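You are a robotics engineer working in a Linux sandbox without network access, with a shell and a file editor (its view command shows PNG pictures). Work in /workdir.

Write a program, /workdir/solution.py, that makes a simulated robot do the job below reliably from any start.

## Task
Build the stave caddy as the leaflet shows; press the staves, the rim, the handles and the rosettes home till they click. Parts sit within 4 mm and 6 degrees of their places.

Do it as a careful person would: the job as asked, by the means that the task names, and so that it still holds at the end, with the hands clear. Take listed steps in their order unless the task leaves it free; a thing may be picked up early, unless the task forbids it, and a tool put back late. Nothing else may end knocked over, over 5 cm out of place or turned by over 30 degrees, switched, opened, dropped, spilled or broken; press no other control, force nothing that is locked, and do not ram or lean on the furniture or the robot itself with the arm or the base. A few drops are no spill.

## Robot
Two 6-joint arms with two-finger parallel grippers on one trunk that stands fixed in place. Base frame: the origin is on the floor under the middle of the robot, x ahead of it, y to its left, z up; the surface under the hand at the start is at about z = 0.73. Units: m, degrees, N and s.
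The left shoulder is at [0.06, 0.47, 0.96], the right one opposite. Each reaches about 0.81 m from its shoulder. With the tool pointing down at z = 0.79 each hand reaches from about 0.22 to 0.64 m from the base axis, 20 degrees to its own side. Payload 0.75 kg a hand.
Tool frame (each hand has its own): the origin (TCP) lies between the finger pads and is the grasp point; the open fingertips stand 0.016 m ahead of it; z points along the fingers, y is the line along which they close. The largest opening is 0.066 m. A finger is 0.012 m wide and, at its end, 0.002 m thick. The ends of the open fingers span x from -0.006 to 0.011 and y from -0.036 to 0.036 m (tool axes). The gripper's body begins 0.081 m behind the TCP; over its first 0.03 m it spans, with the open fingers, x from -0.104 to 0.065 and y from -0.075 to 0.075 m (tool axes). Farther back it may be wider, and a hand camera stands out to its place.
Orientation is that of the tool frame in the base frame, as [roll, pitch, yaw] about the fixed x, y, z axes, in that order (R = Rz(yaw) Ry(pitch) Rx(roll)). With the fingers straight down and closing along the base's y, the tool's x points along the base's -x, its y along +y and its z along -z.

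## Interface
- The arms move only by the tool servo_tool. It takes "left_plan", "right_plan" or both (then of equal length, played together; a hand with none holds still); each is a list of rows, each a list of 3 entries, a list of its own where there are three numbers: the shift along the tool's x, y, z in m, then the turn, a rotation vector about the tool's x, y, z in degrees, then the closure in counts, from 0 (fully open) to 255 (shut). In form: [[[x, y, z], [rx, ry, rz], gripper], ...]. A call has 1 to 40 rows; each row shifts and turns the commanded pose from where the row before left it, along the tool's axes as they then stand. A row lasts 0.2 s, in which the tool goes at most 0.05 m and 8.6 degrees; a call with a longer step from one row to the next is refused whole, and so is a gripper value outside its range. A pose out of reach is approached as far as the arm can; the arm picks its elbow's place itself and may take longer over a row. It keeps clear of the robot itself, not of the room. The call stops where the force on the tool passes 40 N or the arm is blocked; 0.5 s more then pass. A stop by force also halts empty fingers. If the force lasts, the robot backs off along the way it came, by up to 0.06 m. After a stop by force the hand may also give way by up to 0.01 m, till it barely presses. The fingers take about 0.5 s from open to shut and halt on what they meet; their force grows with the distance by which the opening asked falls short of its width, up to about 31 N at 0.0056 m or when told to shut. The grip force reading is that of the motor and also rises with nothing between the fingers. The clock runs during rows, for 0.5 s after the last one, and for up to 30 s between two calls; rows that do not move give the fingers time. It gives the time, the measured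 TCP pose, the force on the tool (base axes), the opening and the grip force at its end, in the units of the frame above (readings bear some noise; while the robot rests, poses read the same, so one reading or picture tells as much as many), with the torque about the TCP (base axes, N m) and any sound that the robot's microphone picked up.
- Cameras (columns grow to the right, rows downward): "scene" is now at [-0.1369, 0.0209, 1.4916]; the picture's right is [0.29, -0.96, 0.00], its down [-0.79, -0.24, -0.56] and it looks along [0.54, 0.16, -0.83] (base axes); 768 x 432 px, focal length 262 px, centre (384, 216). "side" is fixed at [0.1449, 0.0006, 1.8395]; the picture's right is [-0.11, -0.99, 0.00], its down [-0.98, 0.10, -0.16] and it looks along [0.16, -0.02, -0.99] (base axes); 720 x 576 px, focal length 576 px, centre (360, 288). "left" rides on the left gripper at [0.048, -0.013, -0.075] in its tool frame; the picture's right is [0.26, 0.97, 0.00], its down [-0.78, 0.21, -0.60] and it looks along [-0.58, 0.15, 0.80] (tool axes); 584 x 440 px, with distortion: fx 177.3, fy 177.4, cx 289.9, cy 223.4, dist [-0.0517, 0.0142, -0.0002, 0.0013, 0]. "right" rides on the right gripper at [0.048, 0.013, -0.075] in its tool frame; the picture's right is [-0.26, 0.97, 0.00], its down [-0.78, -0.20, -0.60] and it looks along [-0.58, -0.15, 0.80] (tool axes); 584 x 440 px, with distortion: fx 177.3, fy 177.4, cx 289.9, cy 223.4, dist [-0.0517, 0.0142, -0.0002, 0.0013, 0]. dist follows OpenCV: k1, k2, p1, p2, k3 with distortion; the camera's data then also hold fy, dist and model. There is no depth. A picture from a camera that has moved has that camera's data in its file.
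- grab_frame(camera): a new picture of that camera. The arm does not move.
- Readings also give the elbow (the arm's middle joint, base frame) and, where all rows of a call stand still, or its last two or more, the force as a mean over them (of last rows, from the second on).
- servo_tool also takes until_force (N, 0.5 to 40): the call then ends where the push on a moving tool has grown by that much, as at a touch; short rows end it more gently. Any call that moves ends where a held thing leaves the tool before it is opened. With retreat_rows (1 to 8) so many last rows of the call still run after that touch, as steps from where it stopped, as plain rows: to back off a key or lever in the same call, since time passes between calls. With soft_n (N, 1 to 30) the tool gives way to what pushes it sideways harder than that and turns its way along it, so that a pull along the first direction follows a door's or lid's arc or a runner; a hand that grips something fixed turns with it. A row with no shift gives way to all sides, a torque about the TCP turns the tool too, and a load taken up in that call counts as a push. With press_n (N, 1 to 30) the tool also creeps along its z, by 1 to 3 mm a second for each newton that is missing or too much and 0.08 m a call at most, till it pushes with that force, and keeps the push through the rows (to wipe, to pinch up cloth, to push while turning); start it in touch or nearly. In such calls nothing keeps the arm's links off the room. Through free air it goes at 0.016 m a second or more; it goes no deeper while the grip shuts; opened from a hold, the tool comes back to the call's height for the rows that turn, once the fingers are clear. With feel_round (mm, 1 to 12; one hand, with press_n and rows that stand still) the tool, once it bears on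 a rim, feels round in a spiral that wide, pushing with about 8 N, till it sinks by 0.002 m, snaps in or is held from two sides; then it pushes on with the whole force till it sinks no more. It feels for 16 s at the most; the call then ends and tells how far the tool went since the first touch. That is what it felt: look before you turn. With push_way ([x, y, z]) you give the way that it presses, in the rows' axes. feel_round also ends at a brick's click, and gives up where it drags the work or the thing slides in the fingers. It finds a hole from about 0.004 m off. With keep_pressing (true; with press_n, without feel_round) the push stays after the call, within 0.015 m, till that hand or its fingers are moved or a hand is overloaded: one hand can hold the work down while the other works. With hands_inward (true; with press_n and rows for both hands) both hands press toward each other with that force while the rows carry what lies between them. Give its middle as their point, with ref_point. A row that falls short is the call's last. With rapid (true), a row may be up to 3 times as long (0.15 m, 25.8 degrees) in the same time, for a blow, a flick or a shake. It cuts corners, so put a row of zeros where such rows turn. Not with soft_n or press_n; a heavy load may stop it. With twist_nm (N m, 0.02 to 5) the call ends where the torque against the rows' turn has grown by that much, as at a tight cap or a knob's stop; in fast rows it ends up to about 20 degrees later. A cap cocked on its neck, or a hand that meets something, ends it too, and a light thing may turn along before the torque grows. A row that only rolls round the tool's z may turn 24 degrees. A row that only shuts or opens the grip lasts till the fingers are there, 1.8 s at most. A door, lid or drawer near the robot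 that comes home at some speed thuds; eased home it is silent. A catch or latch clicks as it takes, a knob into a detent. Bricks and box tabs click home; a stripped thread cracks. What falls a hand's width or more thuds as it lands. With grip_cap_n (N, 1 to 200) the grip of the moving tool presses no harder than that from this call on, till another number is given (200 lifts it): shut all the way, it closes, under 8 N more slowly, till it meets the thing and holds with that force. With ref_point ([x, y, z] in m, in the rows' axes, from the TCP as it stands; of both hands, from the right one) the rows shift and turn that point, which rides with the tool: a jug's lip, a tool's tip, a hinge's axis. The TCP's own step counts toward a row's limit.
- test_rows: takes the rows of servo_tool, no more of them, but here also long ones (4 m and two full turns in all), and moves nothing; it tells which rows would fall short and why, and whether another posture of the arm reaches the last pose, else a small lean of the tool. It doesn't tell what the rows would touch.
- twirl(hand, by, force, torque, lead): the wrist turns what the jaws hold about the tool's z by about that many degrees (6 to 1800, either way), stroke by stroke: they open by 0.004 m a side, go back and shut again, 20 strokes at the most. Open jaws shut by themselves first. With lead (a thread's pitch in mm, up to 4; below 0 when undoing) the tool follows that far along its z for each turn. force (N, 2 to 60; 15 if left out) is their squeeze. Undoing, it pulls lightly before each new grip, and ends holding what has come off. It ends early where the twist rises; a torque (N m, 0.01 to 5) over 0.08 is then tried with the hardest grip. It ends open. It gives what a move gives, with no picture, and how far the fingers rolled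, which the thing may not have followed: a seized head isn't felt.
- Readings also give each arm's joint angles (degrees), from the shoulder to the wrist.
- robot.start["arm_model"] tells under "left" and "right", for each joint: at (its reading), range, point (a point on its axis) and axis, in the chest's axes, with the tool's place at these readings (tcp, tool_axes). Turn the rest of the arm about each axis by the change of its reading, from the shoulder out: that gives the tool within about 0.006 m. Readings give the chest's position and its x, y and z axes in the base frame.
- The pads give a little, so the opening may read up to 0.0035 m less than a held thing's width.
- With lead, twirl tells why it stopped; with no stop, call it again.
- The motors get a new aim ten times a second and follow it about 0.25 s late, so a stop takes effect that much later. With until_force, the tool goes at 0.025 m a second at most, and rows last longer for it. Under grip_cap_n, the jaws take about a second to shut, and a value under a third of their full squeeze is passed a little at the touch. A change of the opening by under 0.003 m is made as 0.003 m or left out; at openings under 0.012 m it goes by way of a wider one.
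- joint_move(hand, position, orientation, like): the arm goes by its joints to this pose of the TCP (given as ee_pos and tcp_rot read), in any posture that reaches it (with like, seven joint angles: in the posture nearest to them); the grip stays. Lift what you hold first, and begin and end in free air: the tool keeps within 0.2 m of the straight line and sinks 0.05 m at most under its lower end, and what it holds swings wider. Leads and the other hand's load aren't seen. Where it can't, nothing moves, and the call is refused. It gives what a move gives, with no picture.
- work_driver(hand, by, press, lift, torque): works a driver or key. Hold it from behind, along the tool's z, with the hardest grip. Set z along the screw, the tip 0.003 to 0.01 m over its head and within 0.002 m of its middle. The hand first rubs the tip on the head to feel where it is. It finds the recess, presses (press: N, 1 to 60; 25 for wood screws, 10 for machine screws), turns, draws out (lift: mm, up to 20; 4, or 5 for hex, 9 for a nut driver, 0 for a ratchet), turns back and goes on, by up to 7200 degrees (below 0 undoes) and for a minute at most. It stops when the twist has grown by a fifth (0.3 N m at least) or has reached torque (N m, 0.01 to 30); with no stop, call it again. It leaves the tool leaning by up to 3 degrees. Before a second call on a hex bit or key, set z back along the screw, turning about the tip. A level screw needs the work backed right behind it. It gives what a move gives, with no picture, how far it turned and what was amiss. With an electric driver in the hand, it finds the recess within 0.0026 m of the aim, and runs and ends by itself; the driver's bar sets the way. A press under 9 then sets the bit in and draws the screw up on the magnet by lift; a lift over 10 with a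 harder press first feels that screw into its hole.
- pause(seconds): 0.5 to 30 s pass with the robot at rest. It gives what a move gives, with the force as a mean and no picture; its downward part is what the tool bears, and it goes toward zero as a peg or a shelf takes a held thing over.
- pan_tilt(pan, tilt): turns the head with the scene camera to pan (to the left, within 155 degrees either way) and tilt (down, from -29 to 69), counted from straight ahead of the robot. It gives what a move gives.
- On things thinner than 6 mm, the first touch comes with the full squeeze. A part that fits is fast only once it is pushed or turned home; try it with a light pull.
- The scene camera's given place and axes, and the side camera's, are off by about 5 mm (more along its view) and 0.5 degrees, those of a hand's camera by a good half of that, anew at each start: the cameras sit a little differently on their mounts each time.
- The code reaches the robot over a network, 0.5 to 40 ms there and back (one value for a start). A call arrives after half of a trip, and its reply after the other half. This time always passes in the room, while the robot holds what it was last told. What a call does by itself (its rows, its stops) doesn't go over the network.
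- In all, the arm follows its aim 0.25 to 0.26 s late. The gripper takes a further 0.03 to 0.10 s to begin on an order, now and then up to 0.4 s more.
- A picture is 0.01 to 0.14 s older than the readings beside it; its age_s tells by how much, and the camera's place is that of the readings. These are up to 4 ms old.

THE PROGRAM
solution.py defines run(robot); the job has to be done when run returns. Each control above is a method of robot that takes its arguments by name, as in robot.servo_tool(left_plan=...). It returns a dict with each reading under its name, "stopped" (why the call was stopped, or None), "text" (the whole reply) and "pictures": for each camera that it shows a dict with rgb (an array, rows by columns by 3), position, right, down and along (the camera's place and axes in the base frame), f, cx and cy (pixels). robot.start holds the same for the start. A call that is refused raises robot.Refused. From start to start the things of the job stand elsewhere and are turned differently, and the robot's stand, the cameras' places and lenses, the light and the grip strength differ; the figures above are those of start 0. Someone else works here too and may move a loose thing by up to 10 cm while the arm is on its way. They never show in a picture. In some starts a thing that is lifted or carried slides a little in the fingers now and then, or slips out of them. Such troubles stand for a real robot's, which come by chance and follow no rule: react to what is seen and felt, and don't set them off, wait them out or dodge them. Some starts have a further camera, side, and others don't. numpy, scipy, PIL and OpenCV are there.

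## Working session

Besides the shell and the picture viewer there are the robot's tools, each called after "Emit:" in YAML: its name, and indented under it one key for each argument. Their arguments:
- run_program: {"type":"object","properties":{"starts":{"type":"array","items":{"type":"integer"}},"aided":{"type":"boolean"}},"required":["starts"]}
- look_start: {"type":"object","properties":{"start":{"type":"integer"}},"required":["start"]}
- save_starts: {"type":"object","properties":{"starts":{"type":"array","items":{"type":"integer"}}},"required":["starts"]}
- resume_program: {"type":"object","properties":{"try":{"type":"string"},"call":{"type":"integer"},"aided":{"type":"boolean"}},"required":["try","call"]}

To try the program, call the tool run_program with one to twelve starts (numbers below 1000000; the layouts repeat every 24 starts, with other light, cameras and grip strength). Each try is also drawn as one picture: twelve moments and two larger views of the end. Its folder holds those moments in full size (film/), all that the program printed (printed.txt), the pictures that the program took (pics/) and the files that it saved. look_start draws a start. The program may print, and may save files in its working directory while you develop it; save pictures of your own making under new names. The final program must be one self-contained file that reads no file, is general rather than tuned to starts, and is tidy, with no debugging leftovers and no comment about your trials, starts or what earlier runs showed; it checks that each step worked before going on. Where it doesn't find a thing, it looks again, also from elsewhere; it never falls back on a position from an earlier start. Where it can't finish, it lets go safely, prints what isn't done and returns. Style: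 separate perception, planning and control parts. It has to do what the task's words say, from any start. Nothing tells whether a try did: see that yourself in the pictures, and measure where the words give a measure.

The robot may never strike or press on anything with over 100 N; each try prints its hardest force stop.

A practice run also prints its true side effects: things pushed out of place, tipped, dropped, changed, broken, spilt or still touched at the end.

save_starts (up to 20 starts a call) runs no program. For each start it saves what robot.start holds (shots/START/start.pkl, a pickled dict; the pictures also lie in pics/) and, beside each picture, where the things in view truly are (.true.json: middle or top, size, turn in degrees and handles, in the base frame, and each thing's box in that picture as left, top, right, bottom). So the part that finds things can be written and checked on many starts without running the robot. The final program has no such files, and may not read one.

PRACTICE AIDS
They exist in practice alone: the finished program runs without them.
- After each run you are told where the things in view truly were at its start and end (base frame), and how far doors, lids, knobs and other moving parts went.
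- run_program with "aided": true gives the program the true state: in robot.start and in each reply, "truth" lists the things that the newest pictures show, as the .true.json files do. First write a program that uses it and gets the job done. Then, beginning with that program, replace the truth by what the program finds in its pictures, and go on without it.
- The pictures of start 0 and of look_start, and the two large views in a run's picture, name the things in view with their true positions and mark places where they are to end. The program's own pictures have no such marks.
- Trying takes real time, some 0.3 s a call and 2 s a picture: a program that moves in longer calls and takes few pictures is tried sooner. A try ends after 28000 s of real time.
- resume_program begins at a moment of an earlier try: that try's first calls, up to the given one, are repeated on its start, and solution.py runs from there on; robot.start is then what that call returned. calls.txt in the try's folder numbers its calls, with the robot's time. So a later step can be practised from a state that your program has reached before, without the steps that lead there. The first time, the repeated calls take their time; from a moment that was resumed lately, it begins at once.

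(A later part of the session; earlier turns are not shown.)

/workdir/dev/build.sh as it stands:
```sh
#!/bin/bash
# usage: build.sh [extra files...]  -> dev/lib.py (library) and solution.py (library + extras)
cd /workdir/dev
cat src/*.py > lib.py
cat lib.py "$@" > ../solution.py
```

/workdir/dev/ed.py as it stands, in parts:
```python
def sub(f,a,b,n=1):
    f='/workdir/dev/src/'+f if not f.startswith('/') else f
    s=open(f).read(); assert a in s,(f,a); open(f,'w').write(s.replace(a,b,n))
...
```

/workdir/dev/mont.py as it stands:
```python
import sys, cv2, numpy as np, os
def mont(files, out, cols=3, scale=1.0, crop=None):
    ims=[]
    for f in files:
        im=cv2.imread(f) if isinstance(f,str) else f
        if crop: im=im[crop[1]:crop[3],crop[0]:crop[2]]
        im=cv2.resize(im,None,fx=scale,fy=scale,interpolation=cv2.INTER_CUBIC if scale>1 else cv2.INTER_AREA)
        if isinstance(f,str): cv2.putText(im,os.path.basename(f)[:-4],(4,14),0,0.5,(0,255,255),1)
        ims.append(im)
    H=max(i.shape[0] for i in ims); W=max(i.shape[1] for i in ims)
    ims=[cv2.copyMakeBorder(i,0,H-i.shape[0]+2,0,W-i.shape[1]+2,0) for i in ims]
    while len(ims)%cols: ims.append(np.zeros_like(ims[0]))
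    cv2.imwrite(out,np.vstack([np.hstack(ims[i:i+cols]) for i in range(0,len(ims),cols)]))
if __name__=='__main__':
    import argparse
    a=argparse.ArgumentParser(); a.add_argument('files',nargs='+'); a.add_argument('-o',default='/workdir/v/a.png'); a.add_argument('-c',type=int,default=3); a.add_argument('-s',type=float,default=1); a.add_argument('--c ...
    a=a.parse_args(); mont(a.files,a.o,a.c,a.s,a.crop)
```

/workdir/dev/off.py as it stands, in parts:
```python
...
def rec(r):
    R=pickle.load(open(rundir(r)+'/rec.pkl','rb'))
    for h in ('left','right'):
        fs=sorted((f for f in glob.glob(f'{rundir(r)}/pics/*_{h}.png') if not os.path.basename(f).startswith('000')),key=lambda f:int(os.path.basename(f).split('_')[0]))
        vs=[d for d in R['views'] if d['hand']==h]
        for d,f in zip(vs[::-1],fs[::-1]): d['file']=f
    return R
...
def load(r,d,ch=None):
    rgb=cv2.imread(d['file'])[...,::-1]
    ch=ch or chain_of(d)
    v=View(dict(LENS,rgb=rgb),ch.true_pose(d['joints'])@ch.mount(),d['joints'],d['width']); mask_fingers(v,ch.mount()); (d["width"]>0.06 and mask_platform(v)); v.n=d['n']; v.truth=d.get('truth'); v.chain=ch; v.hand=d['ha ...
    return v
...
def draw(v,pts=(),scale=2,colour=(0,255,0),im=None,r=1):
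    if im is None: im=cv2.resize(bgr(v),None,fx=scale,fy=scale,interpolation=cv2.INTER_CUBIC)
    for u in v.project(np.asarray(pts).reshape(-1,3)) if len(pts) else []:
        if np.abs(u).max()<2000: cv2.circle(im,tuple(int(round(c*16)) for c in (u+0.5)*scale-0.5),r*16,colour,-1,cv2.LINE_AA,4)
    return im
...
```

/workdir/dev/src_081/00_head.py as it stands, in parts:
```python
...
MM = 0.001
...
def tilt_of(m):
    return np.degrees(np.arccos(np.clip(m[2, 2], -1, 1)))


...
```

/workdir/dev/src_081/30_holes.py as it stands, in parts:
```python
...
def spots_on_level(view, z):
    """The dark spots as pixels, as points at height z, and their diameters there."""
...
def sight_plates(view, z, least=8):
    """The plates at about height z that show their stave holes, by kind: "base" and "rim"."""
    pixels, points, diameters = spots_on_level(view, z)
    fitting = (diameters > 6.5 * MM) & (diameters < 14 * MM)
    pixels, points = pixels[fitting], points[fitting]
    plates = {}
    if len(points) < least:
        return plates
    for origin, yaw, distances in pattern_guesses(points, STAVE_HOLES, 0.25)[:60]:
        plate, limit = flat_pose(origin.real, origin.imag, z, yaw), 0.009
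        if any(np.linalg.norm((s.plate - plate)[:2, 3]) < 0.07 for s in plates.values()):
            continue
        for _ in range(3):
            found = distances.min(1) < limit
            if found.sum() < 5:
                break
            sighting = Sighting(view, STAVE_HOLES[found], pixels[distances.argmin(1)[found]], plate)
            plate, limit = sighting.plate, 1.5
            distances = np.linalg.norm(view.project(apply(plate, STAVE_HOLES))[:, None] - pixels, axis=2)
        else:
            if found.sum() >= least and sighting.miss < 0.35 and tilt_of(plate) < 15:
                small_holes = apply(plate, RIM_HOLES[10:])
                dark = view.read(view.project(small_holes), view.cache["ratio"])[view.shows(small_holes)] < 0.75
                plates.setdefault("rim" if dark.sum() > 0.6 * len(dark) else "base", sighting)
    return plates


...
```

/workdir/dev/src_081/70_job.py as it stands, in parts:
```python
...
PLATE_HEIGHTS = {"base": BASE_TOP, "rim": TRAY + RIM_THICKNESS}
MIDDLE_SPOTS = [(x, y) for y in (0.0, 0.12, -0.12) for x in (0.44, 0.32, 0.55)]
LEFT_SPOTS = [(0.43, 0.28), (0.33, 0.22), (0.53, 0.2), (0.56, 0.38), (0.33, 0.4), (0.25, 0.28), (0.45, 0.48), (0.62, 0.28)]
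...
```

```bash
cd /workdir/dev; cat > /tmp/e.py <<'E'
from ed import *
sub('30_holes','(diameters > 6.5 * MM)','(diameters > 5 * MM)')
sub('70_job','''MIDDLE_SPOTS = [(x, y) for y in (0.0, 0.12, -0.12) for x in (0.44, 0.32, 0.55)]''',
'''MIDDLE_SPOTS = [(x, y) for y in (0.0, 0.12, -0.12) for x in (0.44, 0.32, 0.55)] + [(x, y) for y in (0.06, -0.06) for x in (0.27, 0.38, 0.5)]''')
E
cat ed.py; ./py /tmp/e.py; grep -n MIDDLE_SPOTS src/*; ./build.sh devlog.py e30.py
```

```text
def sub(f,a,b,n=1):
    f='/workdir/dev/src/'+f if not f.startswith('/') else f
    s=open(f).read(); assert a in s,(f,a); open(f,'w').write(s.replace(a,b,n))
def between(f,a,b,new):
    f='/workdir/dev/src/'+f if not f.startswith('/') else f
    s=open(f).read(); i=s.index(a); j=s.index(b,i+1) if b else len(s); open(f,'w').write(s[:i]+new+s[j:])
src/70_job.py:12:MIDDLE_SPOTS = [(x, y) for y in (0.0, 0.12, -0.12) for x in (0.44, 0.32, 0.55)]
src/70_job.py:102:        self.learn(self.left, "base", MIDDLE_SPOTS, LEARNING_VIEWS)
src/70_job.py:104:        self.learn(self.right, "base", [self.places["base"][:2, 3]] + MIDDLE_SPOTS, LEARNING_VIEWS)
src/70_job.py:172:        for view, _ in self.near(arm, middle, MIDDLE_SPOTS):
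src/70_job.py:181:        for view, spot in self.near(arm, start[:3, 3], RIGHT_SPOTS + MIDDLE_SPOTS):
src/70_job.py:245:        for view, spot in self.near(arm, start, LEFT_SPOTS + MIDDLE_SPOTS):
src/70_job.py:262:        for view, _ in self.near(self.right, self.places["rim"][:3, 3], RIGHT_SPOTS + MIDDLE_SPOTS):
src/70_job.py:284:        for view, spot in self.near(arm, start, RIGHT_SPOTS + MIDDLE_SPOTS):Traceback (most recent call last):
  File "/tmp/e.py", line 2, in <module>
    sub('30_holes','(diameters > 6.5 * MM)','(diameters > 5 * MM)')
    ~~~^^^^^^^^^^^^^^^^^^^^^^^^^^^^^^^^^^^^^^^^^^^^^^^^^^^^^^^^^^^^
  File "/workdir/dev/ed.py", line 3, in sub
    s=open(f).read(); assert a in s,(f,a); open(f,'w').write(s.replace(a,b,n))
      ~~~~^^^
FileNotFoundError: [Errno 2] No such file or directory: '/workdir/dev/src/30_holes'
```

```bash
cd /workdir/dev; cat > /tmp/e.py <<'E'
from ed import *
sub('30_holes.py','(diameters > 6.5 * MM)','(diameters > 5 * MM)')
sub('70_job.py','''MIDDLE_SPOTS = [(x, y) for y in (0.0, 0.12, -0.12) for x in (0.44, 0.32, 0.55)]''',
'''MIDDLE_SPOTS = [(x - shift, y - shift) for shift in (0, 0.06) for y in (0.0, 0.12, -0.12) for x in (0.44, 0.32, 0.55)]''')
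E
./py /tmp/e.py; ./build.sh devlog.py e30.py
```

```text
(no output)
```

Emit:
run_program:
  starts: [145,239,259,263,299,276,227,207,264,280,243,5002]
  aided: true

```text
start 145: the program ran to its end; ended at 1474 s after 841 calls; force stops 0; side effects: none; picture: runs/087_start145/film.png
truly, at the start (base frame, m): drilled caddy base middle [0.292, 0.07, 0.739], turned -88.0 degrees; lining pad middle [0.211, -0.334, 0.745], turned -157.0 degrees; plaited band middle [0.438, 0.236, 0.747], turned 107.0 degrees; plaited band middle [0.24, 0.413, 0.747], turned 176.0 degrees; plaited band middle [0.42, 0.445, 0.747], turned -90.0 degrees; plaited band middle [0.28, 0.247, 0.747], turned -117.0 degrees; wooden stave middle [0.425, -0.125, 0.786], turned -90.0 degrees; wooden stave middle [0.425, -0.175, 0.786], turned -90.0 degrees; wooden stave middle [0.425, -0.225, 0.786], turned -90.0 degrees; wooden stave middle [0.425, -0.275, 0.786], turned -90.0 degrees; wooden stave middle [0.425, -0.325, 0.786], turned -90.0 degrees; wooden stave middle [0.47, -0.125, 0.786], turned -90.0 degrees; wooden stave middle [0.47, -0.175, 0.786], turned -90.0 degrees; wooden stave middle [0.47, -0.225, 0.786], turned -90.0 degrees; wooden stave middle [0.47, -0.275, 0.786], turned -90.0 degrees; wooden stave middle [0.47, -0.325, 0.786], turned -90.0 degrees
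truly, at the end (base frame, m): drilled caddy base middle [0.303, 0.006, 0.739], turned -11.0 degrees; lining pad middle [0.302, 0.005, 0.755], turned 168.0 degrees; plaited band middle [0.303, 0.005, 0.757], turned 169.0 degrees; plaited band middle [0.302, 0.005, 0.775], turned 169.0 degrees; plaited band middle [0.304, 0.005, 0.793], turned -11.0 degrees; plaited band middle [0.303, 0.005, 0.811], turned -11.0 degrees; wooden stave middle [0.346, 0.037, 0.784], turned -74.0 degrees; wooden stave middle [0.31, 0.043, 0.784], turned -67.0 degrees; wooden stave middle [0.36, 0.013, 0.784], turned -50.0 degrees; wooden stave middle [0.275, 0.05, 0.784], turned -7.0 degrees; wooden stave middle [0.254, 0.034, 0.784], turned -41.0 degrees; wooden stave middle [0.353, -0.022, 0.784], turned -77.0 degrees; wooden stave middle [0.331, -0.038, 0.784], turned -72.0 degrees; wooden stave middle [0.247, -0.001, 0.784], turned -58.0 degrees; wooden stave middle [0.296, -0.031, 0.784], turned -42.0 degrees; wooden stave middle [0.26, -0.024, 0.784], turned -34.0 degrees
The caddy is built.

start 239: the program ran to its end; ended at 1388 s after 792 calls; force stops 0; side effects: none; picture: runs/087_start239/film.png
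truly, at the start (base frame, m): drilled caddy base middle [0.563, -0.002, 0.739], turned 15.0 degrees; lining pad middle [0.449, -0.475, 0.745], turned 132.0 degrees; plaited band middle [0.594, 0.187, 0.747], turned -3.0 degrees; plaited band middle [0.41, 0.345, 0.747], turned -90.0 degrees; plaited band middle [0.641, 0.336, 0.747], turned -2.0 degrees; plaited band middle [0.41, 0.185, 0.747], turned -90.0 degrees; wooden stave middle [0.555, -0.235, 0.786], turned -82.0 degrees; wooden stave middle [0.562, -0.284, 0.786], turned -82.0 degrees; wooden stave middle [0.568, -0.334, 0.786], turned -82.0 degrees; wooden stave middle [0.575, -0.383, 0.786], turned -82.0 degrees; wooden stave middle [0.582, -0.433, 0.786], turned -82.0 degrees; wooden stave middle [0.6, -0.229, 0.786], turned -82.0 degrees; wooden stave middle [0.606, -0.278, 0.786], turned -82.0 degrees; wooden stave middle [0.613, -0.328, 0.786], turned -82.0 degrees; wooden stave middle [0.62, -0.377, 0.786], turned -82.0 degrees; wooden stave middle [0.626, -0.427, 0.786], turned -82.0 degrees
truly, at the end (base frame, m): drilled caddy base middle [0.355, -0.019, 0.739], turned -2.0 degrees; lining pad middle [0.355, -0.019, 0.755], turned 178.0 degrees; plaited band middle [0.355, -0.02, 0.757], turned -1.0 degrees; plaited band middle [0.355, -0.02, 0.775], turned -2.0 degrees; plaited band middle [0.356, -0.02, 0.793], turned -2.0 degrees; plaited band middle [0.355, -0.02, 0.811], turned -2.0 degrees; wooden stave middle [0.392, 0.018, 0.784], turned -51.0 degrees; wooden stave middle [0.41, -0.003, 0.784], turned -12.0 degrees; wooden stave middle [0.356, 0.019, 0.784], turned -28.0 degrees; wooden stave middle [0.32, 0.02, 0.784], turned -36.0 degrees; wooden stave middle [0.409, -0.038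, 0.784], turned -25.0 degrees; wooden stave middle [0.302, 0.001, 0.784], turned -45.0 degrees; wooden stave middle [0.39, -0.058, 0.784], turned -41.0 degrees; wooden stave middle [0.354, -0.057, 0.784], turned -63.0 degrees; wooden stave middle [0.301, -0.035, 0.784], turned -37.0 degrees; wooden stave middle [0.318, -0.056, 0.784], turned 7.0 degrees
The caddy is built.

start 259: the program ran to its end; ended at 1769 s after 1000 calls; force stops 0; side effects: none; picture: runs/087_start259/film.png
truly, at the start (base frame, m): drilled caddy base middle [0.51, 0.013, 0.739], turned 179.0 degrees; lining pad middle [0.395, -0.343, 0.745], turned 82.0 degrees; plaited band middle [0.572, 0.197, 0.747], turned -60.0 degrees; plaited band middle [0.43, 0.415, 0.747], turned 178.0 degrees; plaited band middle [0.659, 0.369, 0.747], turned 156.0 degrees; plaited band middle [0.391, 0.238, 0.747], turned -178.0 degrees; wooden stave middle [0.573, -0.167, 0.786], turned -92.0 degrees; wooden stave middle [0.572, -0.217, 0.786], turned -92.0 degrees; wooden stave middle [0.57, -0.267, 0.786], turned -92.0 degrees; wooden stave middle [0.569, -0.317, 0.786], turned -92.0 degrees; wooden stave middle [0.567, -0.367, 0.786], turned -92.0 degrees; wooden stave middle [0.618, -0.168, 0.786], turned -92.0 degrees; wooden stave middle [0.617, -0.218, 0.786], turned -92.0 degrees; wooden stave middle [0.615, -0.268, 0.786], turned -92.0 degrees; wooden stave middle [0.614, -0.318, 0.786], turned -92.0 degrees; wooden stave middle [0.612, -0.368, 0.786], turned -92.0 degrees
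truly, at the end (base frame, m): drilled caddy base middle [0.355, -0.017, 0.739], turned 168.0 degrees; lining pad middle [0.354, -0.018, 0.755], turned -12.0 degrees; plaited band middle [0.355, -0.019, 0.757], turned 168.0 degrees; plaited band middle [0.355, -0.019, 0.775], turned 168.0 degrees; plaited band middle [0.356, -0.019, 0.793], turned -12.0 degrees; plaited band middle [0.356, -0.019, 0.811], turned 168.0 degrees; wooden stave middle [0.398, 0.012, 0.784], turned -77.0 degrees; wooden stave middle [0.411, -0.011, 0.784], turned -36.0 degrees; wooden stave middle [0.363, 0.02, 0.784], turned -54.0 degrees; wooden stave middle [0.328, 0.028, 0.784], turned -29.0 degrees; wooden stave middle [0.404, -0.046, 0.784], turned -59.0 degrees; wooden stave middle [0.306, 0.012, 0.784], turned -56.0 degrees; wooden stave middle [0.382, -0.062, 0.784], turned -54.0 degrees; wooden stave middle [0.298, -0.023, 0.784], turned -43.0 degrees; wooden stave middle [0.347, -0.054, 0.784], turned -55.0 degrees; wooden stave middle [0.312, -0.047, 0.784], turned -32.0 degrees
The caddy is built.

start 263: the program ran to its end; ended at 1970 s after 1252 calls; force stops 0; side effects: none; picture: runs/087_start263/film.png
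truly, at the start (base frame, m): drilled caddy base middle [0.563, -0.001, 0.739], turned 15.0 degrees; lining pad middle [0.449, -0.475, 0.745], turned 132.0 degrees; plaited band middle [0.594, 0.187, 0.747], turned -3.0 degrees; plaited band middle [0.41, 0.345, 0.747], turned -90.0 degrees; plaited band middle [0.641, 0.336, 0.747], turned -2.0 degrees; plaited band middle [0.41, 0.185, 0.747], turned -90.0 degrees; wooden stave middle [0.555, -0.234, 0.786], turned -82.0 degrees; wooden stave middle [0.562, -0.284, 0.786], turned -82.0 degrees; wooden stave middle [0.569, -0.333, 0.786], turned -82.0 degrees; wooden stave middle [0.575, -0.383, 0.786], turned -82.0 degrees; wooden stave middle [0.582, -0.433, 0.786], turned -82.0 degrees; wooden stave middle [0.6, -0.228, 0.786], turned -82.0 degrees; wooden stave middle [0.606, -0.278, 0.786], turned -82.0 degrees; wooden stave middle [0.613, -0.327, 0.786], turned -82.0 degrees; wooden stave middle [0.62, -0.377, 0.786], turned -82.0 degrees; wooden stave middle [0.626, -0.427, 0.786], turned -82.0 degrees
truly, at the end (base frame, m): drilled caddy base middle [0.356, -0.016, 0.739], turned -9.0 degrees; lining pad middle [0.354, -0.016, 0.755], turned 170.0 degrees; plaited band middle [0.355, -0.016, 0.757], turned -9.0 degrees; plaited band middle [0.356, -0.017, 0.775], turned -8.0 degrees; plaited band middle [0.357, -0.017, 0.793], turned -9.0 degrees; plaited band middle [0.356, -0.015, 0.811], turned -9.0 degrees; wooden stave middle [0.397, 0.016, 0.784], turned -71.0 degrees; wooden stave middle [0.412, -0.007, 0.784], turned -21.0 degrees; wooden stave middle [0.362, 0.021, 0.784], turned -50.0 degrees; wooden stave middle [0.326, 0.027, 0.784], turned -35.0 degrees; wooden stave middle [0.406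, -0.043, 0.784], turned -29.0 degrees; wooden stave middle [0.305, 0.01, 0.784], turned -44.0 degrees; wooden stave middle [0.385, -0.059, 0.784], turned -50.0 degrees; wooden stave middle [0.35, -0.054, 0.784], turned -43.0 degrees; wooden stave middle [0.299, -0.025, 0.784], turned -37.0 degrees; wooden stave middle [0.314, -0.048, 0.784], turned 0.0 degrees
Stopped, as it does not come to sit right. Not done: the rim, the handles, the rosettes.

start 299: the program ran to its end; ended at 1527 s after 886 calls; force stops 0; side effects: none; picture: runs/087_start299/film.png
truly, at the start (base frame, m): drilled caddy base middle [0.36, -0.018, 0.739], turned -160.0 degrees; lining pad middle [0.211, -0.399, 0.745], turned -164.0 degrees; plaited band middle [0.422, 0.179, 0.747], turned -4.0 degrees; plaited band middle [0.227, 0.376, 0.747], turned -169.0 degrees; plaited band middle [0.498, 0.382, 0.747], turned 5.0 degrees; plaited band middle [0.273, 0.213, 0.747], turned -76.0 degrees; wooden stave middle [0.425, -0.196, 0.786], turned -91.0 degrees; wooden stave middle [0.424, -0.246, 0.786], turned -91.0 degrees; wooden stave middle [0.423, -0.296, 0.786], turned -91.0 degrees; wooden stave middle [0.423, -0.346, 0.786], turned -91.0 degrees; wooden stave middle [0.422, -0.396, 0.786], turned -91.0 degrees; wooden stave middle [0.47, -0.197, 0.786], turned -91.0 degrees; wooden stave middle [0.469, -0.247, 0.786], turned -91.0 degrees; wooden stave middle [0.468, -0.297, 0.786], turned -91.0 degrees; wooden stave middle [0.468, -0.347, 0.786], turned -91.0 degrees; wooden stave middle [0.467, -0.397, 0.786], turned -91.0 degrees
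truly, at the end (base frame, m): drilled caddy base middle [0.307, -0.023, 0.739], turned 168.0 degrees; lining pad middle [0.307, -0.026, 0.755], turned 167.0 degrees; plaited band middle [0.308, -0.024, 0.757], turned -13.0 degrees; plaited band middle [0.308, -0.025, 0.775], turned -12.0 degrees; plaited band middle [0.307, -0.024, 0.793], turned -12.0 degrees; plaited band middle [0.306, -0.024, 0.811], turned -12.0 degrees; wooden stave middle [0.351, 0.006, 0.784], turned -80.0 degrees; wooden stave middle [0.315, 0.014, 0.784], turned -73.0 degrees; wooden stave middle [0.364, -0.017, 0.784], turned -31.0 degrees; wooden stave middle [0.28, 0.021, 0.784], turned -46.0 degrees; wooden stave middle [0.258, 0.006, 0.784], turned -39.0 degrees; wooden stave middle [0.356, -0.053, 0.784], turned -77.0 degrees; wooden stave middle [0.334, -0.068, 0.784], turned -77.0 degrees; wooden stave middle [0.251, -0.029, 0.784], turned -43.0 degrees; wooden stave middle [0.299, -0.061, 0.784], turned -44.0 degrees; wooden stave middle [0.264, -0.053, 0.784], turned -31.0 degrees
The caddy is built.

start 276: the program ran to its end; ended at 1323 s after 751 calls; force stops 0; side effects: none; picture: runs/087_start276/film.png
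truly, at the start (base frame, m): drilled caddy base middle [0.509, -0.051, 0.739], turned 96.0 degrees; lining pad middle [0.321, -0.518, 0.745], turned 26.0 degrees; plaited band middle [0.51, 0.147, 0.747], turned -91.0 degrees; plaited band middle [0.352, 0.309, 0.747], turned -91.0 degrees; plaited band middle [0.532, 0.294, 0.747], turned 7.0 degrees; plaited band middle [0.347, 0.116, 0.747], turned 4.0 degrees; wooden stave middle [0.507, -0.28, 0.786], turned -90.0 degrees; wooden stave middle [0.507, -0.33, 0.786], turned -90.0 degrees; wooden stave middle [0.506, -0.38, 0.786], turned -90.0 degrees; wooden stave middle [0.506, -0.43, 0.786], turned -90.0 degrees; wooden stave middle [0.506, -0.48, 0.786], turned -90.0 degrees; wooden stave middle [0.552, -0.28, 0.786], turned -90.0 degrees; wooden stave middle [0.552, -0.33, 0.786], turned -90.0 degrees; wooden stave middle [0.551, -0.38, 0.786], turned -90.0 degrees; wooden stave middle [0.551, -0.43, 0.786], turned -90.0 degrees; wooden stave middle [0.551, -0.48, 0.786], turned -90.0 degrees
truly, at the end (base frame, m): drilled caddy base middle [0.313, -0.015, 0.739], turned 164.0 degrees; lining pad middle [0.313, -0.018, 0.755], turned -16.0 degrees; plaited band middle [0.314, -0.016, 0.757], turned 164.0 degrees; plaited band middle [0.314, -0.017, 0.775], turned -16.0 degrees; plaited band middle [0.312, -0.015, 0.793], turned -16.0 degrees; plaited band middle [0.312, -0.016, 0.811], turned -16.0 degrees; wooden stave middle [0.358, 0.011, 0.784], turned -47.0 degrees; wooden stave middle [0.324, 0.021, 0.784], turned -44.0 degrees; wooden stave middle [0.37, -0.013, 0.784], turned -23.0 degrees; wooden stave middle [0.289, 0.031, 0.784], turned -34.0 degrees; wooden stave middle [0.266, 0.017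, 0.784], turned -14.0 degrees; wooden stave middle [0.36, -0.047, 0.784], turned -50.0 degrees; wooden stave middle [0.338, -0.062, 0.784], turned -54.0 degrees; wooden stave middle [0.256, -0.018, 0.784], turned -40.0 degrees; wooden stave middle [0.303, -0.052, 0.784], turned -43.0 degrees; wooden stave middle [0.268, -0.042, 0.784], turned 24.0 degrees
The caddy is built.

start 227: the program ran to its end; ended at 89 s after 62 calls; force stops 0; side effects: none; picture: runs/087_start227/film.png
truly, at the start (base frame, m): drilled caddy base middle [0.36, -0.018, 0.739], turned -160.0 degrees; lining pad middle [0.211, -0.399, 0.745], turned -164.0 degrees; plaited band middle [0.422, 0.179, 0.747], turned -4.0 degrees; plaited band middle [0.227, 0.376, 0.747], turned -169.0 degrees; plaited band middle [0.498, 0.382, 0.747], turned 5.0 degrees; plaited band middle [0.273, 0.213, 0.747], turned -76.0 degrees; wooden stave middle [0.425, -0.196, 0.786], turned -91.0 degrees; wooden stave middle [0.424, -0.246, 0.786], turned -91.0 degrees; wooden stave middle [0.423, -0.296, 0.786], turned -91.0 degrees; wooden stave middle [0.423, -0.346, 0.786], turned -91.0 degrees; wooden stave middle [0.422, -0.396, 0.786], turned -91.0 degrees; wooden stave middle [0.47, -0.197, 0.786], turned -91.0 degrees; wooden stave middle [0.469, -0.247, 0.786], turned -91.0 degrees; wooden stave middle [0.468, -0.297, 0.786], turned -91.0 degrees; wooden stave middle [0.468, -0.347, 0.786], turned -91.0 degrees; wooden stave middle [0.467, -0.397, 0.786], turned -91.0 degrees
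truly, at the end (base frame, m): drilled caddy base middle [0.36, -0.018, 0.739], turned -160.0 degrees; lining pad middle [0.211, -0.399, 0.745], turned -164.0 degrees; plaited band middle [0.422, 0.179, 0.747], turned -4.0 degrees; plaited band middle [0.227, 0.376, 0.747], turned -169.0 degrees; plaited band middle [0.498, 0.382, 0.747], turned 5.0 degrees; plaited band middle [0.273, 0.213, 0.747], turned -76.0 degrees; wooden stave middle [0.425, -0.196, 0.786], turned -91.0 degrees; wooden stave middle [0.424, -0.246, 0.786], turned -91.0 degrees; wooden stave middle [0.423, -0.296, 0.786], turned -91.0 degrees; wooden stave middle [0.423, -0.346, 0.786], turned -91.0 degrees; wooden stave middle [0.422, -0.396, 0.786], turned -91.0 degrees; wooden stave middle [0.47, -0.197, 0.786], turned -91.0 degrees; wooden stave middle [0.469, -0.247, 0.786], turned -91.0 degrees; wooden stave middle [0.468, -0.297, 0.786], turned -91.0 degrees; wooden stave middle [0.468, -0.347, 0.786], turned -91.0 degrees; wooden stave middle [0.467, -0.397, 0.786], turned -91.0 degrees
Stopped, as the rim is not to be seen. Not done: finding the kit, bringing the base within reach, the pad, the staves, the bands, the rim, the handles, the rosettes.

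start 207: the program ran to its end; ended at 2442 s after 1126 calls; force stops 0; side effects: none; picture: runs/087_start207/film.png
truly, at the start (base frame, m): drilled caddy base middle [0.549, -0.061, 0.739], turned 159.0 degrees; lining pad middle [0.377, -0.342, 0.745], turned 129.0 degrees; plaited band middle [0.579, 0.132, 0.747], turned -14.0 degrees; plaited band middle [0.41, 0.345, 0.747], turned -90.0 degrees; plaited band middle [0.57, 0.345, 0.747], turned -90.0 degrees; plaited band middle [0.384, 0.176, 0.747], turned 64.0 degrees; wooden stave middle [0.576, -0.225, 0.786], turned -90.0 degrees; wooden stave middle [0.576, -0.275, 0.786], turned -90.0 degrees; wooden stave middle [0.577, -0.325, 0.786], turned -90.0 degrees; wooden stave middle [0.577, -0.375, 0.786], turned -90.0 degrees; wooden stave middle [0.577, -0.425, 0.786], turned -90.0 degrees; wooden stave middle [0.621, -0.224, 0.786], turned -90.0 degrees; wooden stave middle [0.621, -0.274, 0.786], turned -90.0 degrees; wooden stave middle [0.622, -0.324, 0.786], turned -90.0 degrees; wooden stave middle [0.622, -0.374, 0.786], turned -90.0 degrees; wooden stave middle [0.622, -0.424, 0.786], turned -90.0 degrees
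truly, at the end (base frame, m): drilled caddy base middle [0.351, -0.016, 0.739], turned 168.0 degrees; lining pad middle [0.351, -0.015, 0.755], turned 167.0 degrees; plaited band middle [0.579, 0.132, 0.747], turned -14.0 degrees; plaited band middle [0.41, 0.345, 0.747], turned -90.0 degrees; plaited band middle [0.57, 0.345, 0.747], turned -90.0 degrees; plaited band middle [0.384, 0.176, 0.747], turned 64.0 degrees; wooden stave middle [0.395, 0.013, 0.784], turned -56.0 degrees; wooden stave middle [0.408, -0.01, 0.784], turned -31.0 degrees; wooden stave middle [0.308, -0.046, 0.784], turned 128.0 degrees; wooden stave middle [0.351, -0.013, 0.81], turned -48.0 degrees; wooden stave middle [0.578, -0.425, 0.786], turned -90.0 degrees; wooden stave middle [0.621, -0.224, 0.786], turned -90.0 degrees; wooden stave middle [0.621, -0.274, 0.786], turned -90.0 degrees; wooden stave middle [0.622, -0.324, 0.786], turned -90.0 degrees; wooden stave middle [0.622, -0.374, 0.786], turned -90.0 degrees; wooden stave middle [0.623, -0.424, 0.786], turned -90.0 degrees
Stopped, as it does not come to sit right. Not done: the staves, the bands, the rim, the handles, the rosettes.

start 264: the program ran to its end; ended at 1184 s after 676 calls; force stops 0; side effects: none; picture: runs/087_start264/film.png
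truly, at the start (base frame, m): drilled caddy base middle [0.343, 0.019, 0.739], turned -5.0 degrees; lining pad middle [0.28, -0.36, 0.745], turned -90.0 degrees; plaited band middle [0.466, 0.233, 0.747], turned -86.0 degrees; plaited band middle [0.296, 0.382, 0.747], turned -86.0 degrees; plaited band middle [0.456, 0.393, 0.747], turned -86.0 degrees; plaited band middle [0.307, 0.223, 0.747], turned -86.0 degrees; wooden stave middle [0.475, -0.175, 0.786], turned -90.0 degrees; wooden stave middle [0.475, -0.225, 0.786], turned -90.0 degrees; wooden stave middle [0.475, -0.275, 0.786], turned -90.0 degrees; wooden stave middle [0.475, -0.325, 0.786], turned -90.0 degrees; wooden stave middle [0.475, -0.375, 0.786], turned -90.0 degrees; wooden stave middle [0.52, -0.175, 0.786], turned -90.0 degrees; wooden stave middle [0.52, -0.225, 0.786], turned -90.0 degrees; wooden stave middle [0.52, -0.275, 0.786], turned -90.0 degrees; wooden stave middle [0.52, -0.325, 0.786], turned -90.0 degrees; wooden stave middle [0.52, -0.375, 0.786], turned -90.0 degrees
truly, at the end (base frame, m): drilled caddy base middle [0.3, -0.024, 0.739], turned -14.0 degrees; lining pad middle [0.3, -0.023, 0.755], turned 166.0 degrees; plaited band middle [0.301, -0.025, 0.757], turned -14.0 degrees; plaited band middle [0.301, -0.025, 0.775], turned -14.0 degrees; plaited band middle [0.3, -0.025, 0.793], turned -14.0 degrees; plaited band middle [0.301, -0.025, 0.811], turned -14.0 degrees; wooden stave middle [0.344, 0.004, 0.784], turned -69.0 degrees; wooden stave middle [0.309, 0.013, 0.784], turned -55.0 degrees; wooden stave middle [0.357, -0.02, 0.784], turned -26.0 degrees; wooden stave middle [0.275, 0.021, 0.784], turned -54.0 degrees; wooden stave middle [0.252, 0.006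, 0.784], turned -38.0 degrees; wooden stave middle [0.348, -0.055, 0.784], turned -74.0 degrees; wooden stave middle [0.326, -0.07, 0.784], turned -48.0 degrees; wooden stave middle [0.244, -0.029, 0.784], turned -41.0 degrees; wooden stave middle [0.291, -0.061, 0.784], turned -44.0 degrees; wooden stave middle [0.256, -0.053, 0.784], turned -23.0 degrees
The caddy is built.

start 280: the program ran to its end; ended at 1616 s after 902 calls; force stops 0; side effects: none; picture: runs/087_start280/film.png
truly, at the start (base frame, m): drilled caddy base middle [0.518, 0.02, 0.739], turned -78.0 degrees; lining pad middle [0.337, -0.392, 0.745], turned -54.0 degrees; plaited band middle [0.504, 0.212, 0.747], turned 81.0 degrees; plaited band middle [0.347, 0.395, 0.747], turned -91.0 degrees; plaited band middle [0.542, 0.393, 0.747], turned -97.0 degrees; plaited band middle [0.342, 0.219, 0.747], turned -53.0 degrees; wooden stave middle [0.525, -0.175, 0.786], turned -90.0 degrees; wooden stave middle [0.525, -0.225, 0.786], turned -90.0 degrees; wooden stave middle [0.525, -0.275, 0.786], turned -90.0 degrees; wooden stave middle [0.525, -0.325, 0.786], turned -90.0 degrees; wooden stave middle [0.525, -0.375, 0.786], turned -90.0 degrees; wooden stave middle [0.57, -0.175, 0.786], turned -90.0 degrees; wooden stave middle [0.57, -0.225, 0.786], turned -90.0 degrees; wooden stave middle [0.57, -0.275, 0.786], turned -90.0 degrees; wooden stave middle [0.57, -0.325, 0.786], turned -90.0 degrees; wooden stave middle [0.57, -0.375, 0.786], turned -90.0 degrees
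truly, at the end (base frame, m): drilled caddy base middle [0.327, -0.036, 0.739], turned -11.0 degrees; lining pad middle [0.327, -0.037, 0.755], turned -11.0 degrees; plaited band middle [0.326, -0.037, 0.757], turned -11.0 degrees; plaited band middle [0.326, -0.037, 0.775], turned -11.0 degrees; plaited band middle [0.327, -0.037, 0.793], turned -11.0 degrees; plaited band middle [0.328, -0.037, 0.811], turned -11.0 degrees; wooden stave middle [0.369, -0.006, 0.784], turned -70.0 degrees; wooden stave middle [0.383, -0.029, 0.784], turned -12.0 degrees; wooden stave middle [0.334, 0.001, 0.784], turned -43.0 degrees; wooden stave middle [0.299, 0.008, 0.784], turned -44.0 degrees; wooden stave middle [0.376, -0.064, 0.784], turned -55.0 degrees; wooden stave middle [0.277, -0.008, 0.784], turned -48.0 degrees; wooden stave middle [0.355, -0.08, 0.784], turned -60.0 degrees; wooden stave middle [0.27, -0.043, 0.784], turned -37.0 degrees; wooden stave middle [0.319, -0.073, 0.784], turned -44.0 degrees; wooden stave middle [0.284, -0.066, 0.784], turned -20.0 degrees
The caddy is built.

start 243: the program ran to its end; ended at 1444 s after 803 calls; force stops 0; side effects: none; picture: runs/087_start243/film.png
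truly, at the start (base frame, m): drilled caddy base middle [0.406, 0.079, 0.739], turned 166.0 degrees; lining pad middle [0.273, -0.352, 0.745], turned -129.0 degrees; plaited band middle [0.449, 0.246, 0.747], turned -78.0 degrees; plaited band middle [0.291, 0.429, 0.747], turned -84.0 degrees; plaited band middle [0.524, 0.453, 0.747], turned -90.0 degrees; plaited band middle [0.307, 0.27, 0.747], turned -84.0 degrees; wooden stave middle [0.482, -0.12, 0.786], turned -91.0 degrees; wooden stave middle [0.48, -0.17, 0.786], turned -91.0 degrees; wooden stave middle [0.479, -0.22, 0.786], turned -91.0 degrees; wooden stave middle [0.478, -0.27, 0.786], turned -91.0 degrees; wooden stave middle [0.477, -0.32, 0.786], turned -91.0 degrees; wooden stave middle [0.527, -0.122, 0.786], turned -91.0 degrees; wooden stave middle [0.525, -0.172, 0.786], turned -91.0 degrees; wooden stave middle [0.524, -0.221, 0.786], turned -91.0 degrees; wooden stave middle [0.523, -0.271, 0.786], turned -91.0 degrees; wooden stave middle [0.522, -0.321, 0.786], turned -91.0 degrees
truly, at the end (base frame, m): drilled caddy base middle [0.31, 0.011, 0.739], turned 165.0 degrees; lining pad middle [0.311, 0.011, 0.755], turned 165.0 degrees; plaited band middle [0.31, 0.01, 0.757], turned -14.0 degrees; plaited band middle [0.309, 0.011, 0.775], turned -14.0 degrees; plaited band middle [0.31, 0.01, 0.793], turned -15.0 degrees; plaited band middle [0.311, 0.01, 0.811], turned -14.0 degrees; wooden stave middle [0.355, 0.039, 0.784], turned -77.0 degrees; wooden stave middle [0.32, 0.048, 0.784], turned -72.0 degrees; wooden stave middle [0.367, 0.015, 0.784], turned -55.0 degrees; wooden stave middle [0.285, 0.057, 0.784], turned -39.0 degrees; wooden stave middle [0.263, 0.042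, 0.784], turned -45.0 degrees; wooden stave middle [0.358, -0.02, 0.784], turned -77.0 degrees; wooden stave middle [0.335, -0.035, 0.784], turned -66.0 degrees; wooden stave middle [0.254, 0.008, 0.784], turned -56.0 degrees; wooden stave middle [0.301, -0.026, 0.784], turned -50.0 degrees; wooden stave middle [0.266, -0.016, 0.784], turned -32.0 degrees
The caddy is built.

start 5002: the program ran to its end; ended at 2325 s after 1319 calls; force stops 0; side effects: none; picture: runs/087_start5002/film.png
truly, at the start (base frame, m): drilled caddy base middle [0.48, 0.038, 0.739], turned 35.0 degrees; lining pad middle [0.324, -0.313, 0.745], turned -87.0 degrees; plaited band middle [0.524, 0.275, 0.747], turned -88.0 degrees; plaited band middle [0.358, 0.428, 0.747], turned -88.0 degrees; plaited band middle [0.518, 0.435, 0.747], turned -88.0 degrees; plaited band middle [0.364, 0.268, 0.747], turned -88.0 degrees; wooden stave middle [0.508, -0.117, 0.786], turned -87.0 degrees; wooden stave middle [0.511, -0.167, 0.786], turned -87.0 degrees; wooden stave middle [0.514, -0.217, 0.786], turned -87.0 degrees; wooden stave middle [0.516, -0.267, 0.786], turned -87.0 degrees; wooden stave middle [0.519, -0.317, 0.786], turned -87.0 degrees; wooden stave middle [0.553, -0.115, 0.786], turned -87.0 degrees; wooden stave middle [0.556, -0.165, 0.786], turned -87.0 degrees; wooden stave middle [0.559, -0.215, 0.786], turned -87.0 degrees; wooden stave middle [0.561, -0.265, 0.786], turned -87.0 degrees; wooden stave middle [0.564, -0.315, 0.786], turned -87.0 degrees
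truly, at the end (base frame, m): drilled caddy base middle [0.311, 0.006, 0.739], turned -12.0 degrees; lining pad middle [0.312, 0.005, 0.755], turned 168.0 degrees; plaited band middle [0.311, 0.005, 0.757], turned -12.0 degrees; plaited band middle [0.31, 0.005, 0.775], turned -12.0 degrees; plaited band middle [0.31, 0.005, 0.793], turned -12.0 degrees; plaited band middle [0.311, 0.005, 0.811], turned -12.0 degrees; wooden stave middle [0.354, 0.035, 0.784], turned -76.0 degrees; wooden stave middle [0.319, 0.043, 0.784], turned -62.0 degrees; wooden stave middle [0.368, 0.012, 0.784], turned -46.0 degrees; wooden stave middle [0.284, 0.05, 0.784], turned -36.0 degrees; wooden stave middle [0.262, 0.035, 0.784], turned -33.0 degrees; wooden stave middle [0.36, -0.023, 0.784], turned -80.0 degrees; wooden stave middle [0.338, -0.039, 0.784], turned -58.0 degrees; wooden stave middle [0.255, 0.0, 0.784], turned -35.0 degrees; wooden stave middle [0.303, -0.031, 0.784], turned -47.0 degrees; wooden stave middle [0.268, -0.024, 0.784], turned -33.0 degrees
Stopped, as it does not come to sit right. Not done: the rosettes.
```

```bash
cd /workdir/runs; cat 087_start227/log.txt | cut -c1-200; for r in 087*; do echo $r $(grep TROUBLE $r/log.txt | sed 's/.*TROUBLE//' | cut -c1-50| sort | uniq -c | tr -s ' ' | tr '\n' ';'); done; cd ../dev; python mont.py $(ls ../runs/087_start227/pics/*right.png | tail -12) -s 0.7
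```

```text
[18] gains [1.   1.   1.05]
[18] fingers [ 74 171 147 172 147  74]
[35] gains [0.96 1.   1.08]
[35] fingers [ 76  76 181  76  70  77]
[55] TROUBLE the rim is not to be seen
[58] checkpoint trouble
[61] checkpoint trouble
087_start145 2 the left arm was stopped: stopped in row 4 (left ; 1 the stave rack is no longer where it was;
087_start207 1 it does not come to sit right; 1 the right arm was stopped: stopped in row 4 (righ; 1 the right arm was stopped: stopped in row 6 (righ; 1 the right arm was stopped: stopped in row 7 (righ; 1 the stave had to be laid elsewhere; 9 the stave that has left the rack is not to be see;
087_start227 1 the rim is not to be seen;
087_start239 1 the fingers pinch the band; 1 the rosette had no room for the hand;
087_start243 1 it has missed its hole; 2 the band does not hang right in the fingers;
087_start259 1 it has missed its hole; 1 the band does not hang right in the fingers; 4 the base is no longer where it was; 3 the fingers pinch the band;
087_start263 1 it does not come to sit right; 1 the right arm was stopped: stopped in row 13 (rig; 9 the rim is not to be seen;
087_start264
087_start276 1 it has missed its hole; 1 the fingers pinch the band;
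087_start280 3 it has missed its hole; 1 the band does not hang right in the fingers;
087_start299 4 the fingers pinch the band; 1 the left arm was stopped: stopped in row 4 (left ;
087_start5002 1 it does not come to sit right; 2 it has missed its hole; 4 no rosette is to be seen; 2 the band does not hang right in the fingers; 2 the fingers pinch the band; 5 the rosette has tipped in the fingers; 1 the rosette is no longer where it was;
```

View /workdir/v/a.png

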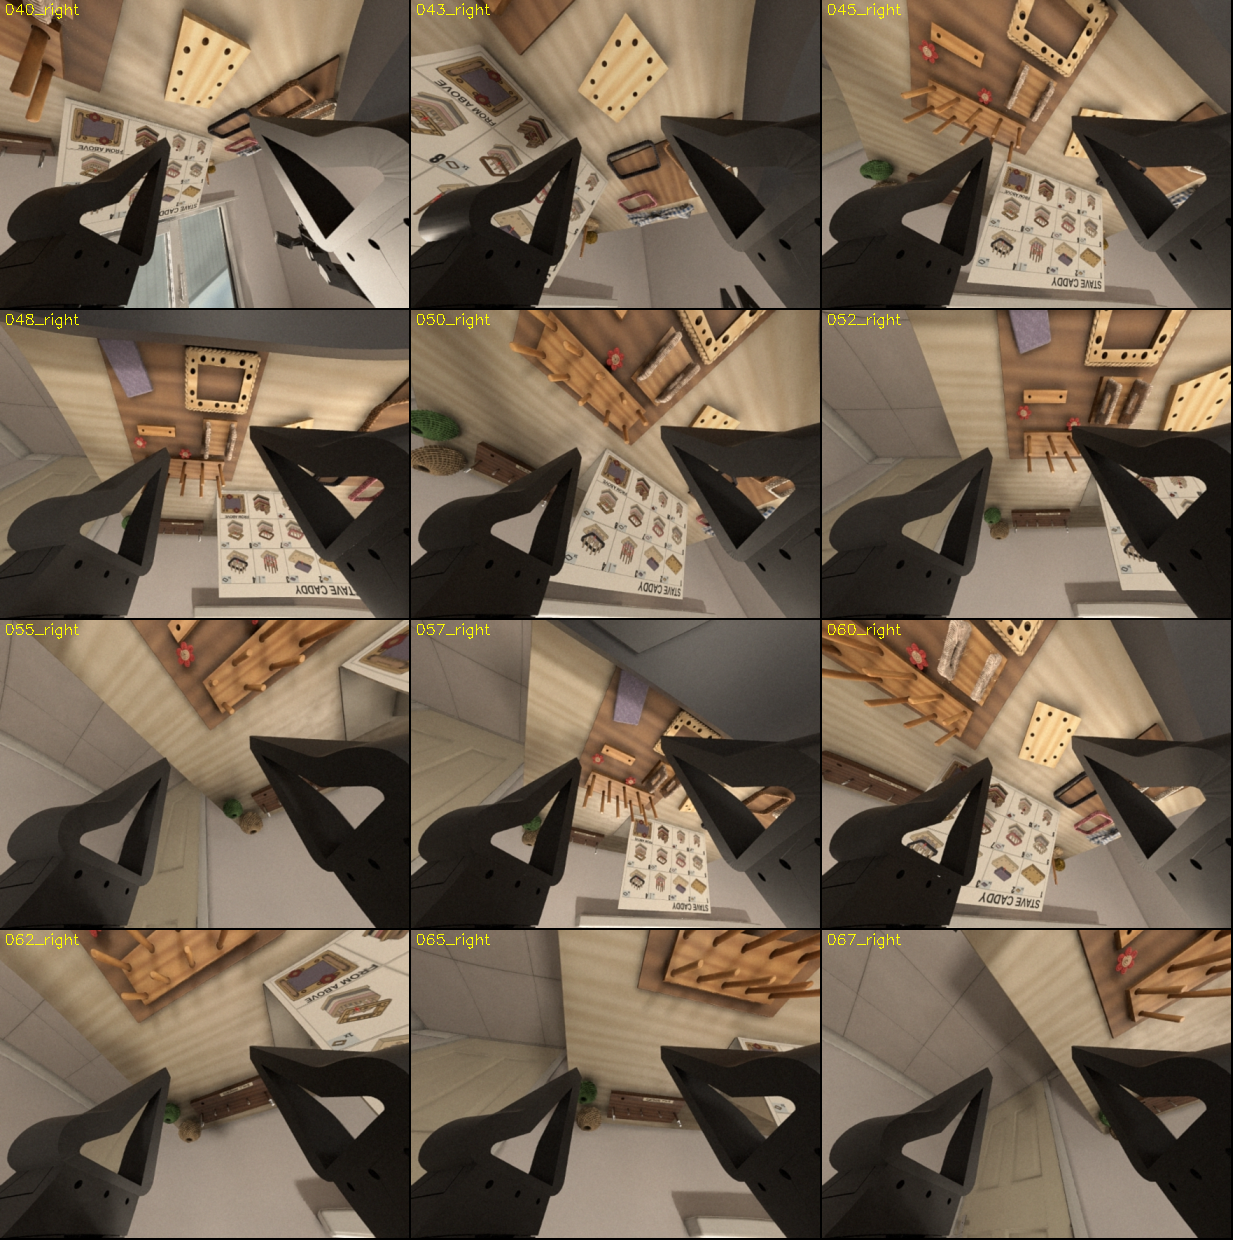

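```bash
cd /workdir/dev; cat > /tmp/a.py <<'E'
from off import *
r='087_start227'
R=rec(r)
ims=[]
for d in R['views'][-10:-6]:
    v=load(r,d); z=PLATE_HEIGHTS['rim']
    px,pts,dia=spots_on_level(v,z)
    print(d['n'],os.path.basename(d['file']),len(px),np.sort(dia)/MM,{k:(len(s.holes),s.miss,s.plate[:3,3],tilt_of(s.plate)) for k,s in sight_plates(v,z,5).items()})
    im=draw(v,pts,scale=2); im[cv2.resize(v.free,None,fx=2,fy=2)<0.5]//=2; ims.append(im[:500])
cv2.imwrite('/workdir/v/a.png',np.vstack(ims[:2]))
E
./py /tmp/a.py; grep -n "TROUBLE\|rim" ../runs/087_start263/log.txt | cut -c1-220 | head -30
```

```text
37 045_right.png 17 [ 5.56  5.6   5.65  5.89  6.39  7.02  8.83  9.06  9.88 10.07 10.16 10.16 10.2  10.25 10.33 20.89 75.11] {'rim': (7, np.float64(0.09559160916437084), array([ 0.23, -0.22,  0.75]), np.float64(0.6187474340680732))}
39 048_right.png 16 [ 5.59  5.64  5.68  5.77  5.84  5.97  6.39  9.98 10.08 10.11 10.13 10.3  10.32 10.33 26.39 81.37] {'rim': (7, np.float64(0.06863254225588702), array([ 0.23, -0.22,  0.75]), np.float64(0.4723380317934509))}
41 050_right.png 11 [ 5.55  5.83  8.95  9.46 10.07 10.22 10.23 11.34 17.7  33.13 64.4 ] {}
43 052_right.png 18 [ 3.05  5.7   5.97  6.05  6.23  6.88  8.94  9.03  9.13  9.35  9.44 10.2  10.43 10.44 10.45 10.51 27.94 28.02] {'rim': (5, np.float64(0.05433114629230009), array([ 0.23, -0.22,  0.75]), np.float64(0.8211772500481191)), 'base': (5, np.float64(0.03950504133321121), array([ 0.36, -0.02,  0.75]), np.float64(0.28581523131314296))}
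261:[571] rim grip [ 362.61 -290.21  749.44] 0.0 [ 0.  40.5  7.6]
262:[573] rim again [-0.    0.62  0.49] 0.216 0.995
266:[579] TROUBLE the right arm was stopped: stopped in row 13 (right hand): the held thing left the tool; the commanded pose is now the measured one
269:[586] rim on [-3.08 -5.29  1.4 ] 1.478 0.212 False
270:[654] TROUBLE the rim is not to be seen
272:[659] rim on [ 7.53 -0.68  6.27] 0.226 0.222 False
273:[727] TROUBLE the rim is not to be seen
275:[732] rim on [ 8.44  0.06 -0.24] 3.524 0.245 False
276:[800] TROUBLE the rim is not to be seen
278:[805] rim on [ 7.98 -1.49  0.08] 1.715 0.249 False
279:[873] TROUBLE the rim is not to be seen
281:[878] rim on [ 7.89 -1.14  6.19] 1.44 0.192 False
282:[946] TROUBLE the rim is not to be seen
284:[951] rim on [7.99 1.13 6.12] 2.236 0.227 False
285:[1019] TROUBLE the rim is not to be seen
287:[1024] rim on [7.48 0.25 1.29] 1.932 0.233 False
288:[1092] TROUBLE the rim is not to be seen
290:[1097] rim on [7.7  0.11 0.68] 1.61 0.249 False
291:[1165] TROUBLE the rim is not to be seen
293:[1170] rim on [ 7.86 -0.83  6.  ] 1.32 0.246 False
295:[1240] TROUBLE the rim is not to be seen
297:[1245] rim on [-0.37  1.87 -1.96] 1.732 0.216 False
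298:[1245] TROUBLE it does not come to sit right
```

View /workdir/v/a.png

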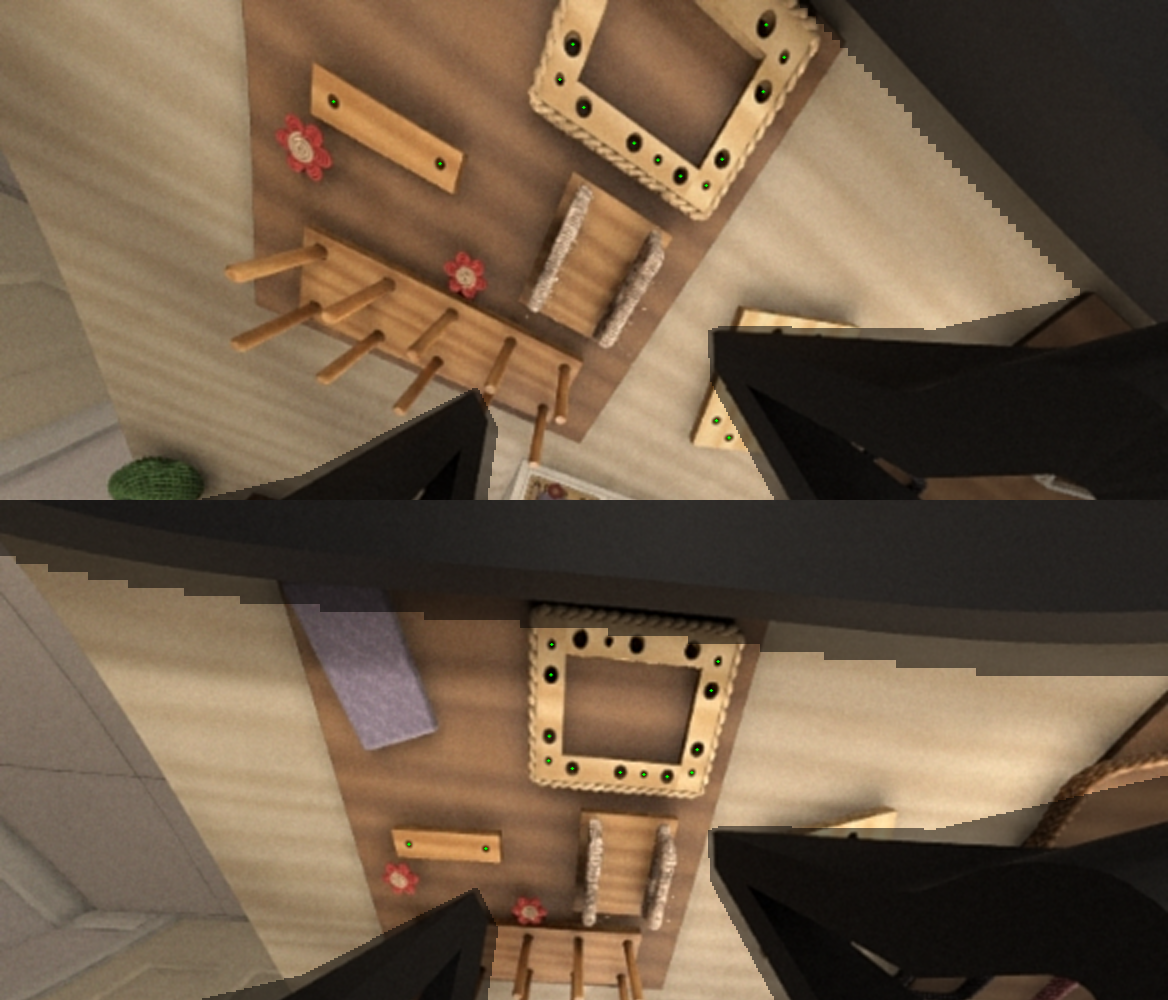

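```bash
cd /workdir/dev; cat > /tmp/a.py <<'E'
from off import *
r='087_start263'
R=rec(r)
fs=[d['file'] for d in R['views'] if 583<d['n']<625]
print([(d['n'],os.path.basename(d['file'])) for d in R['views'] if 583<d['n']<625])
os.system('python mont.py '+' '.join(fs[:12])+' -s 0.7')
E
./py /tmp/a.py; ls ../runs/087_start263/film
```

```text
[(586, '641_right.png'), (588, '643_right.png'), (590, '645_right.png'), (592, '647_right.png'), (594, '649_right.png'), (596, '651_right.png'), (598, '653_right.png'), (600, '655_right.png'), (602, '657_right.png'), (604, '659_right.png'), (606, '661_right.png'), (608, '663_right.png'), (610, '665_right.png'), (612, '667_right.png'), (614, '669_right.png'), (616, '671_right.png'), (618, '673_right.png'), (620, '675_right.png'), (622, '678_right.png'), (624, '680_right.png')]
00_0s.png
01_53s.png
02_114s.png
03_192s.png
04_300s.png
05_467s.png
06_712s.png
07_881s.png
08_1087s.png
09_1343s.png
10_1660s.png
11_1970s.png
```

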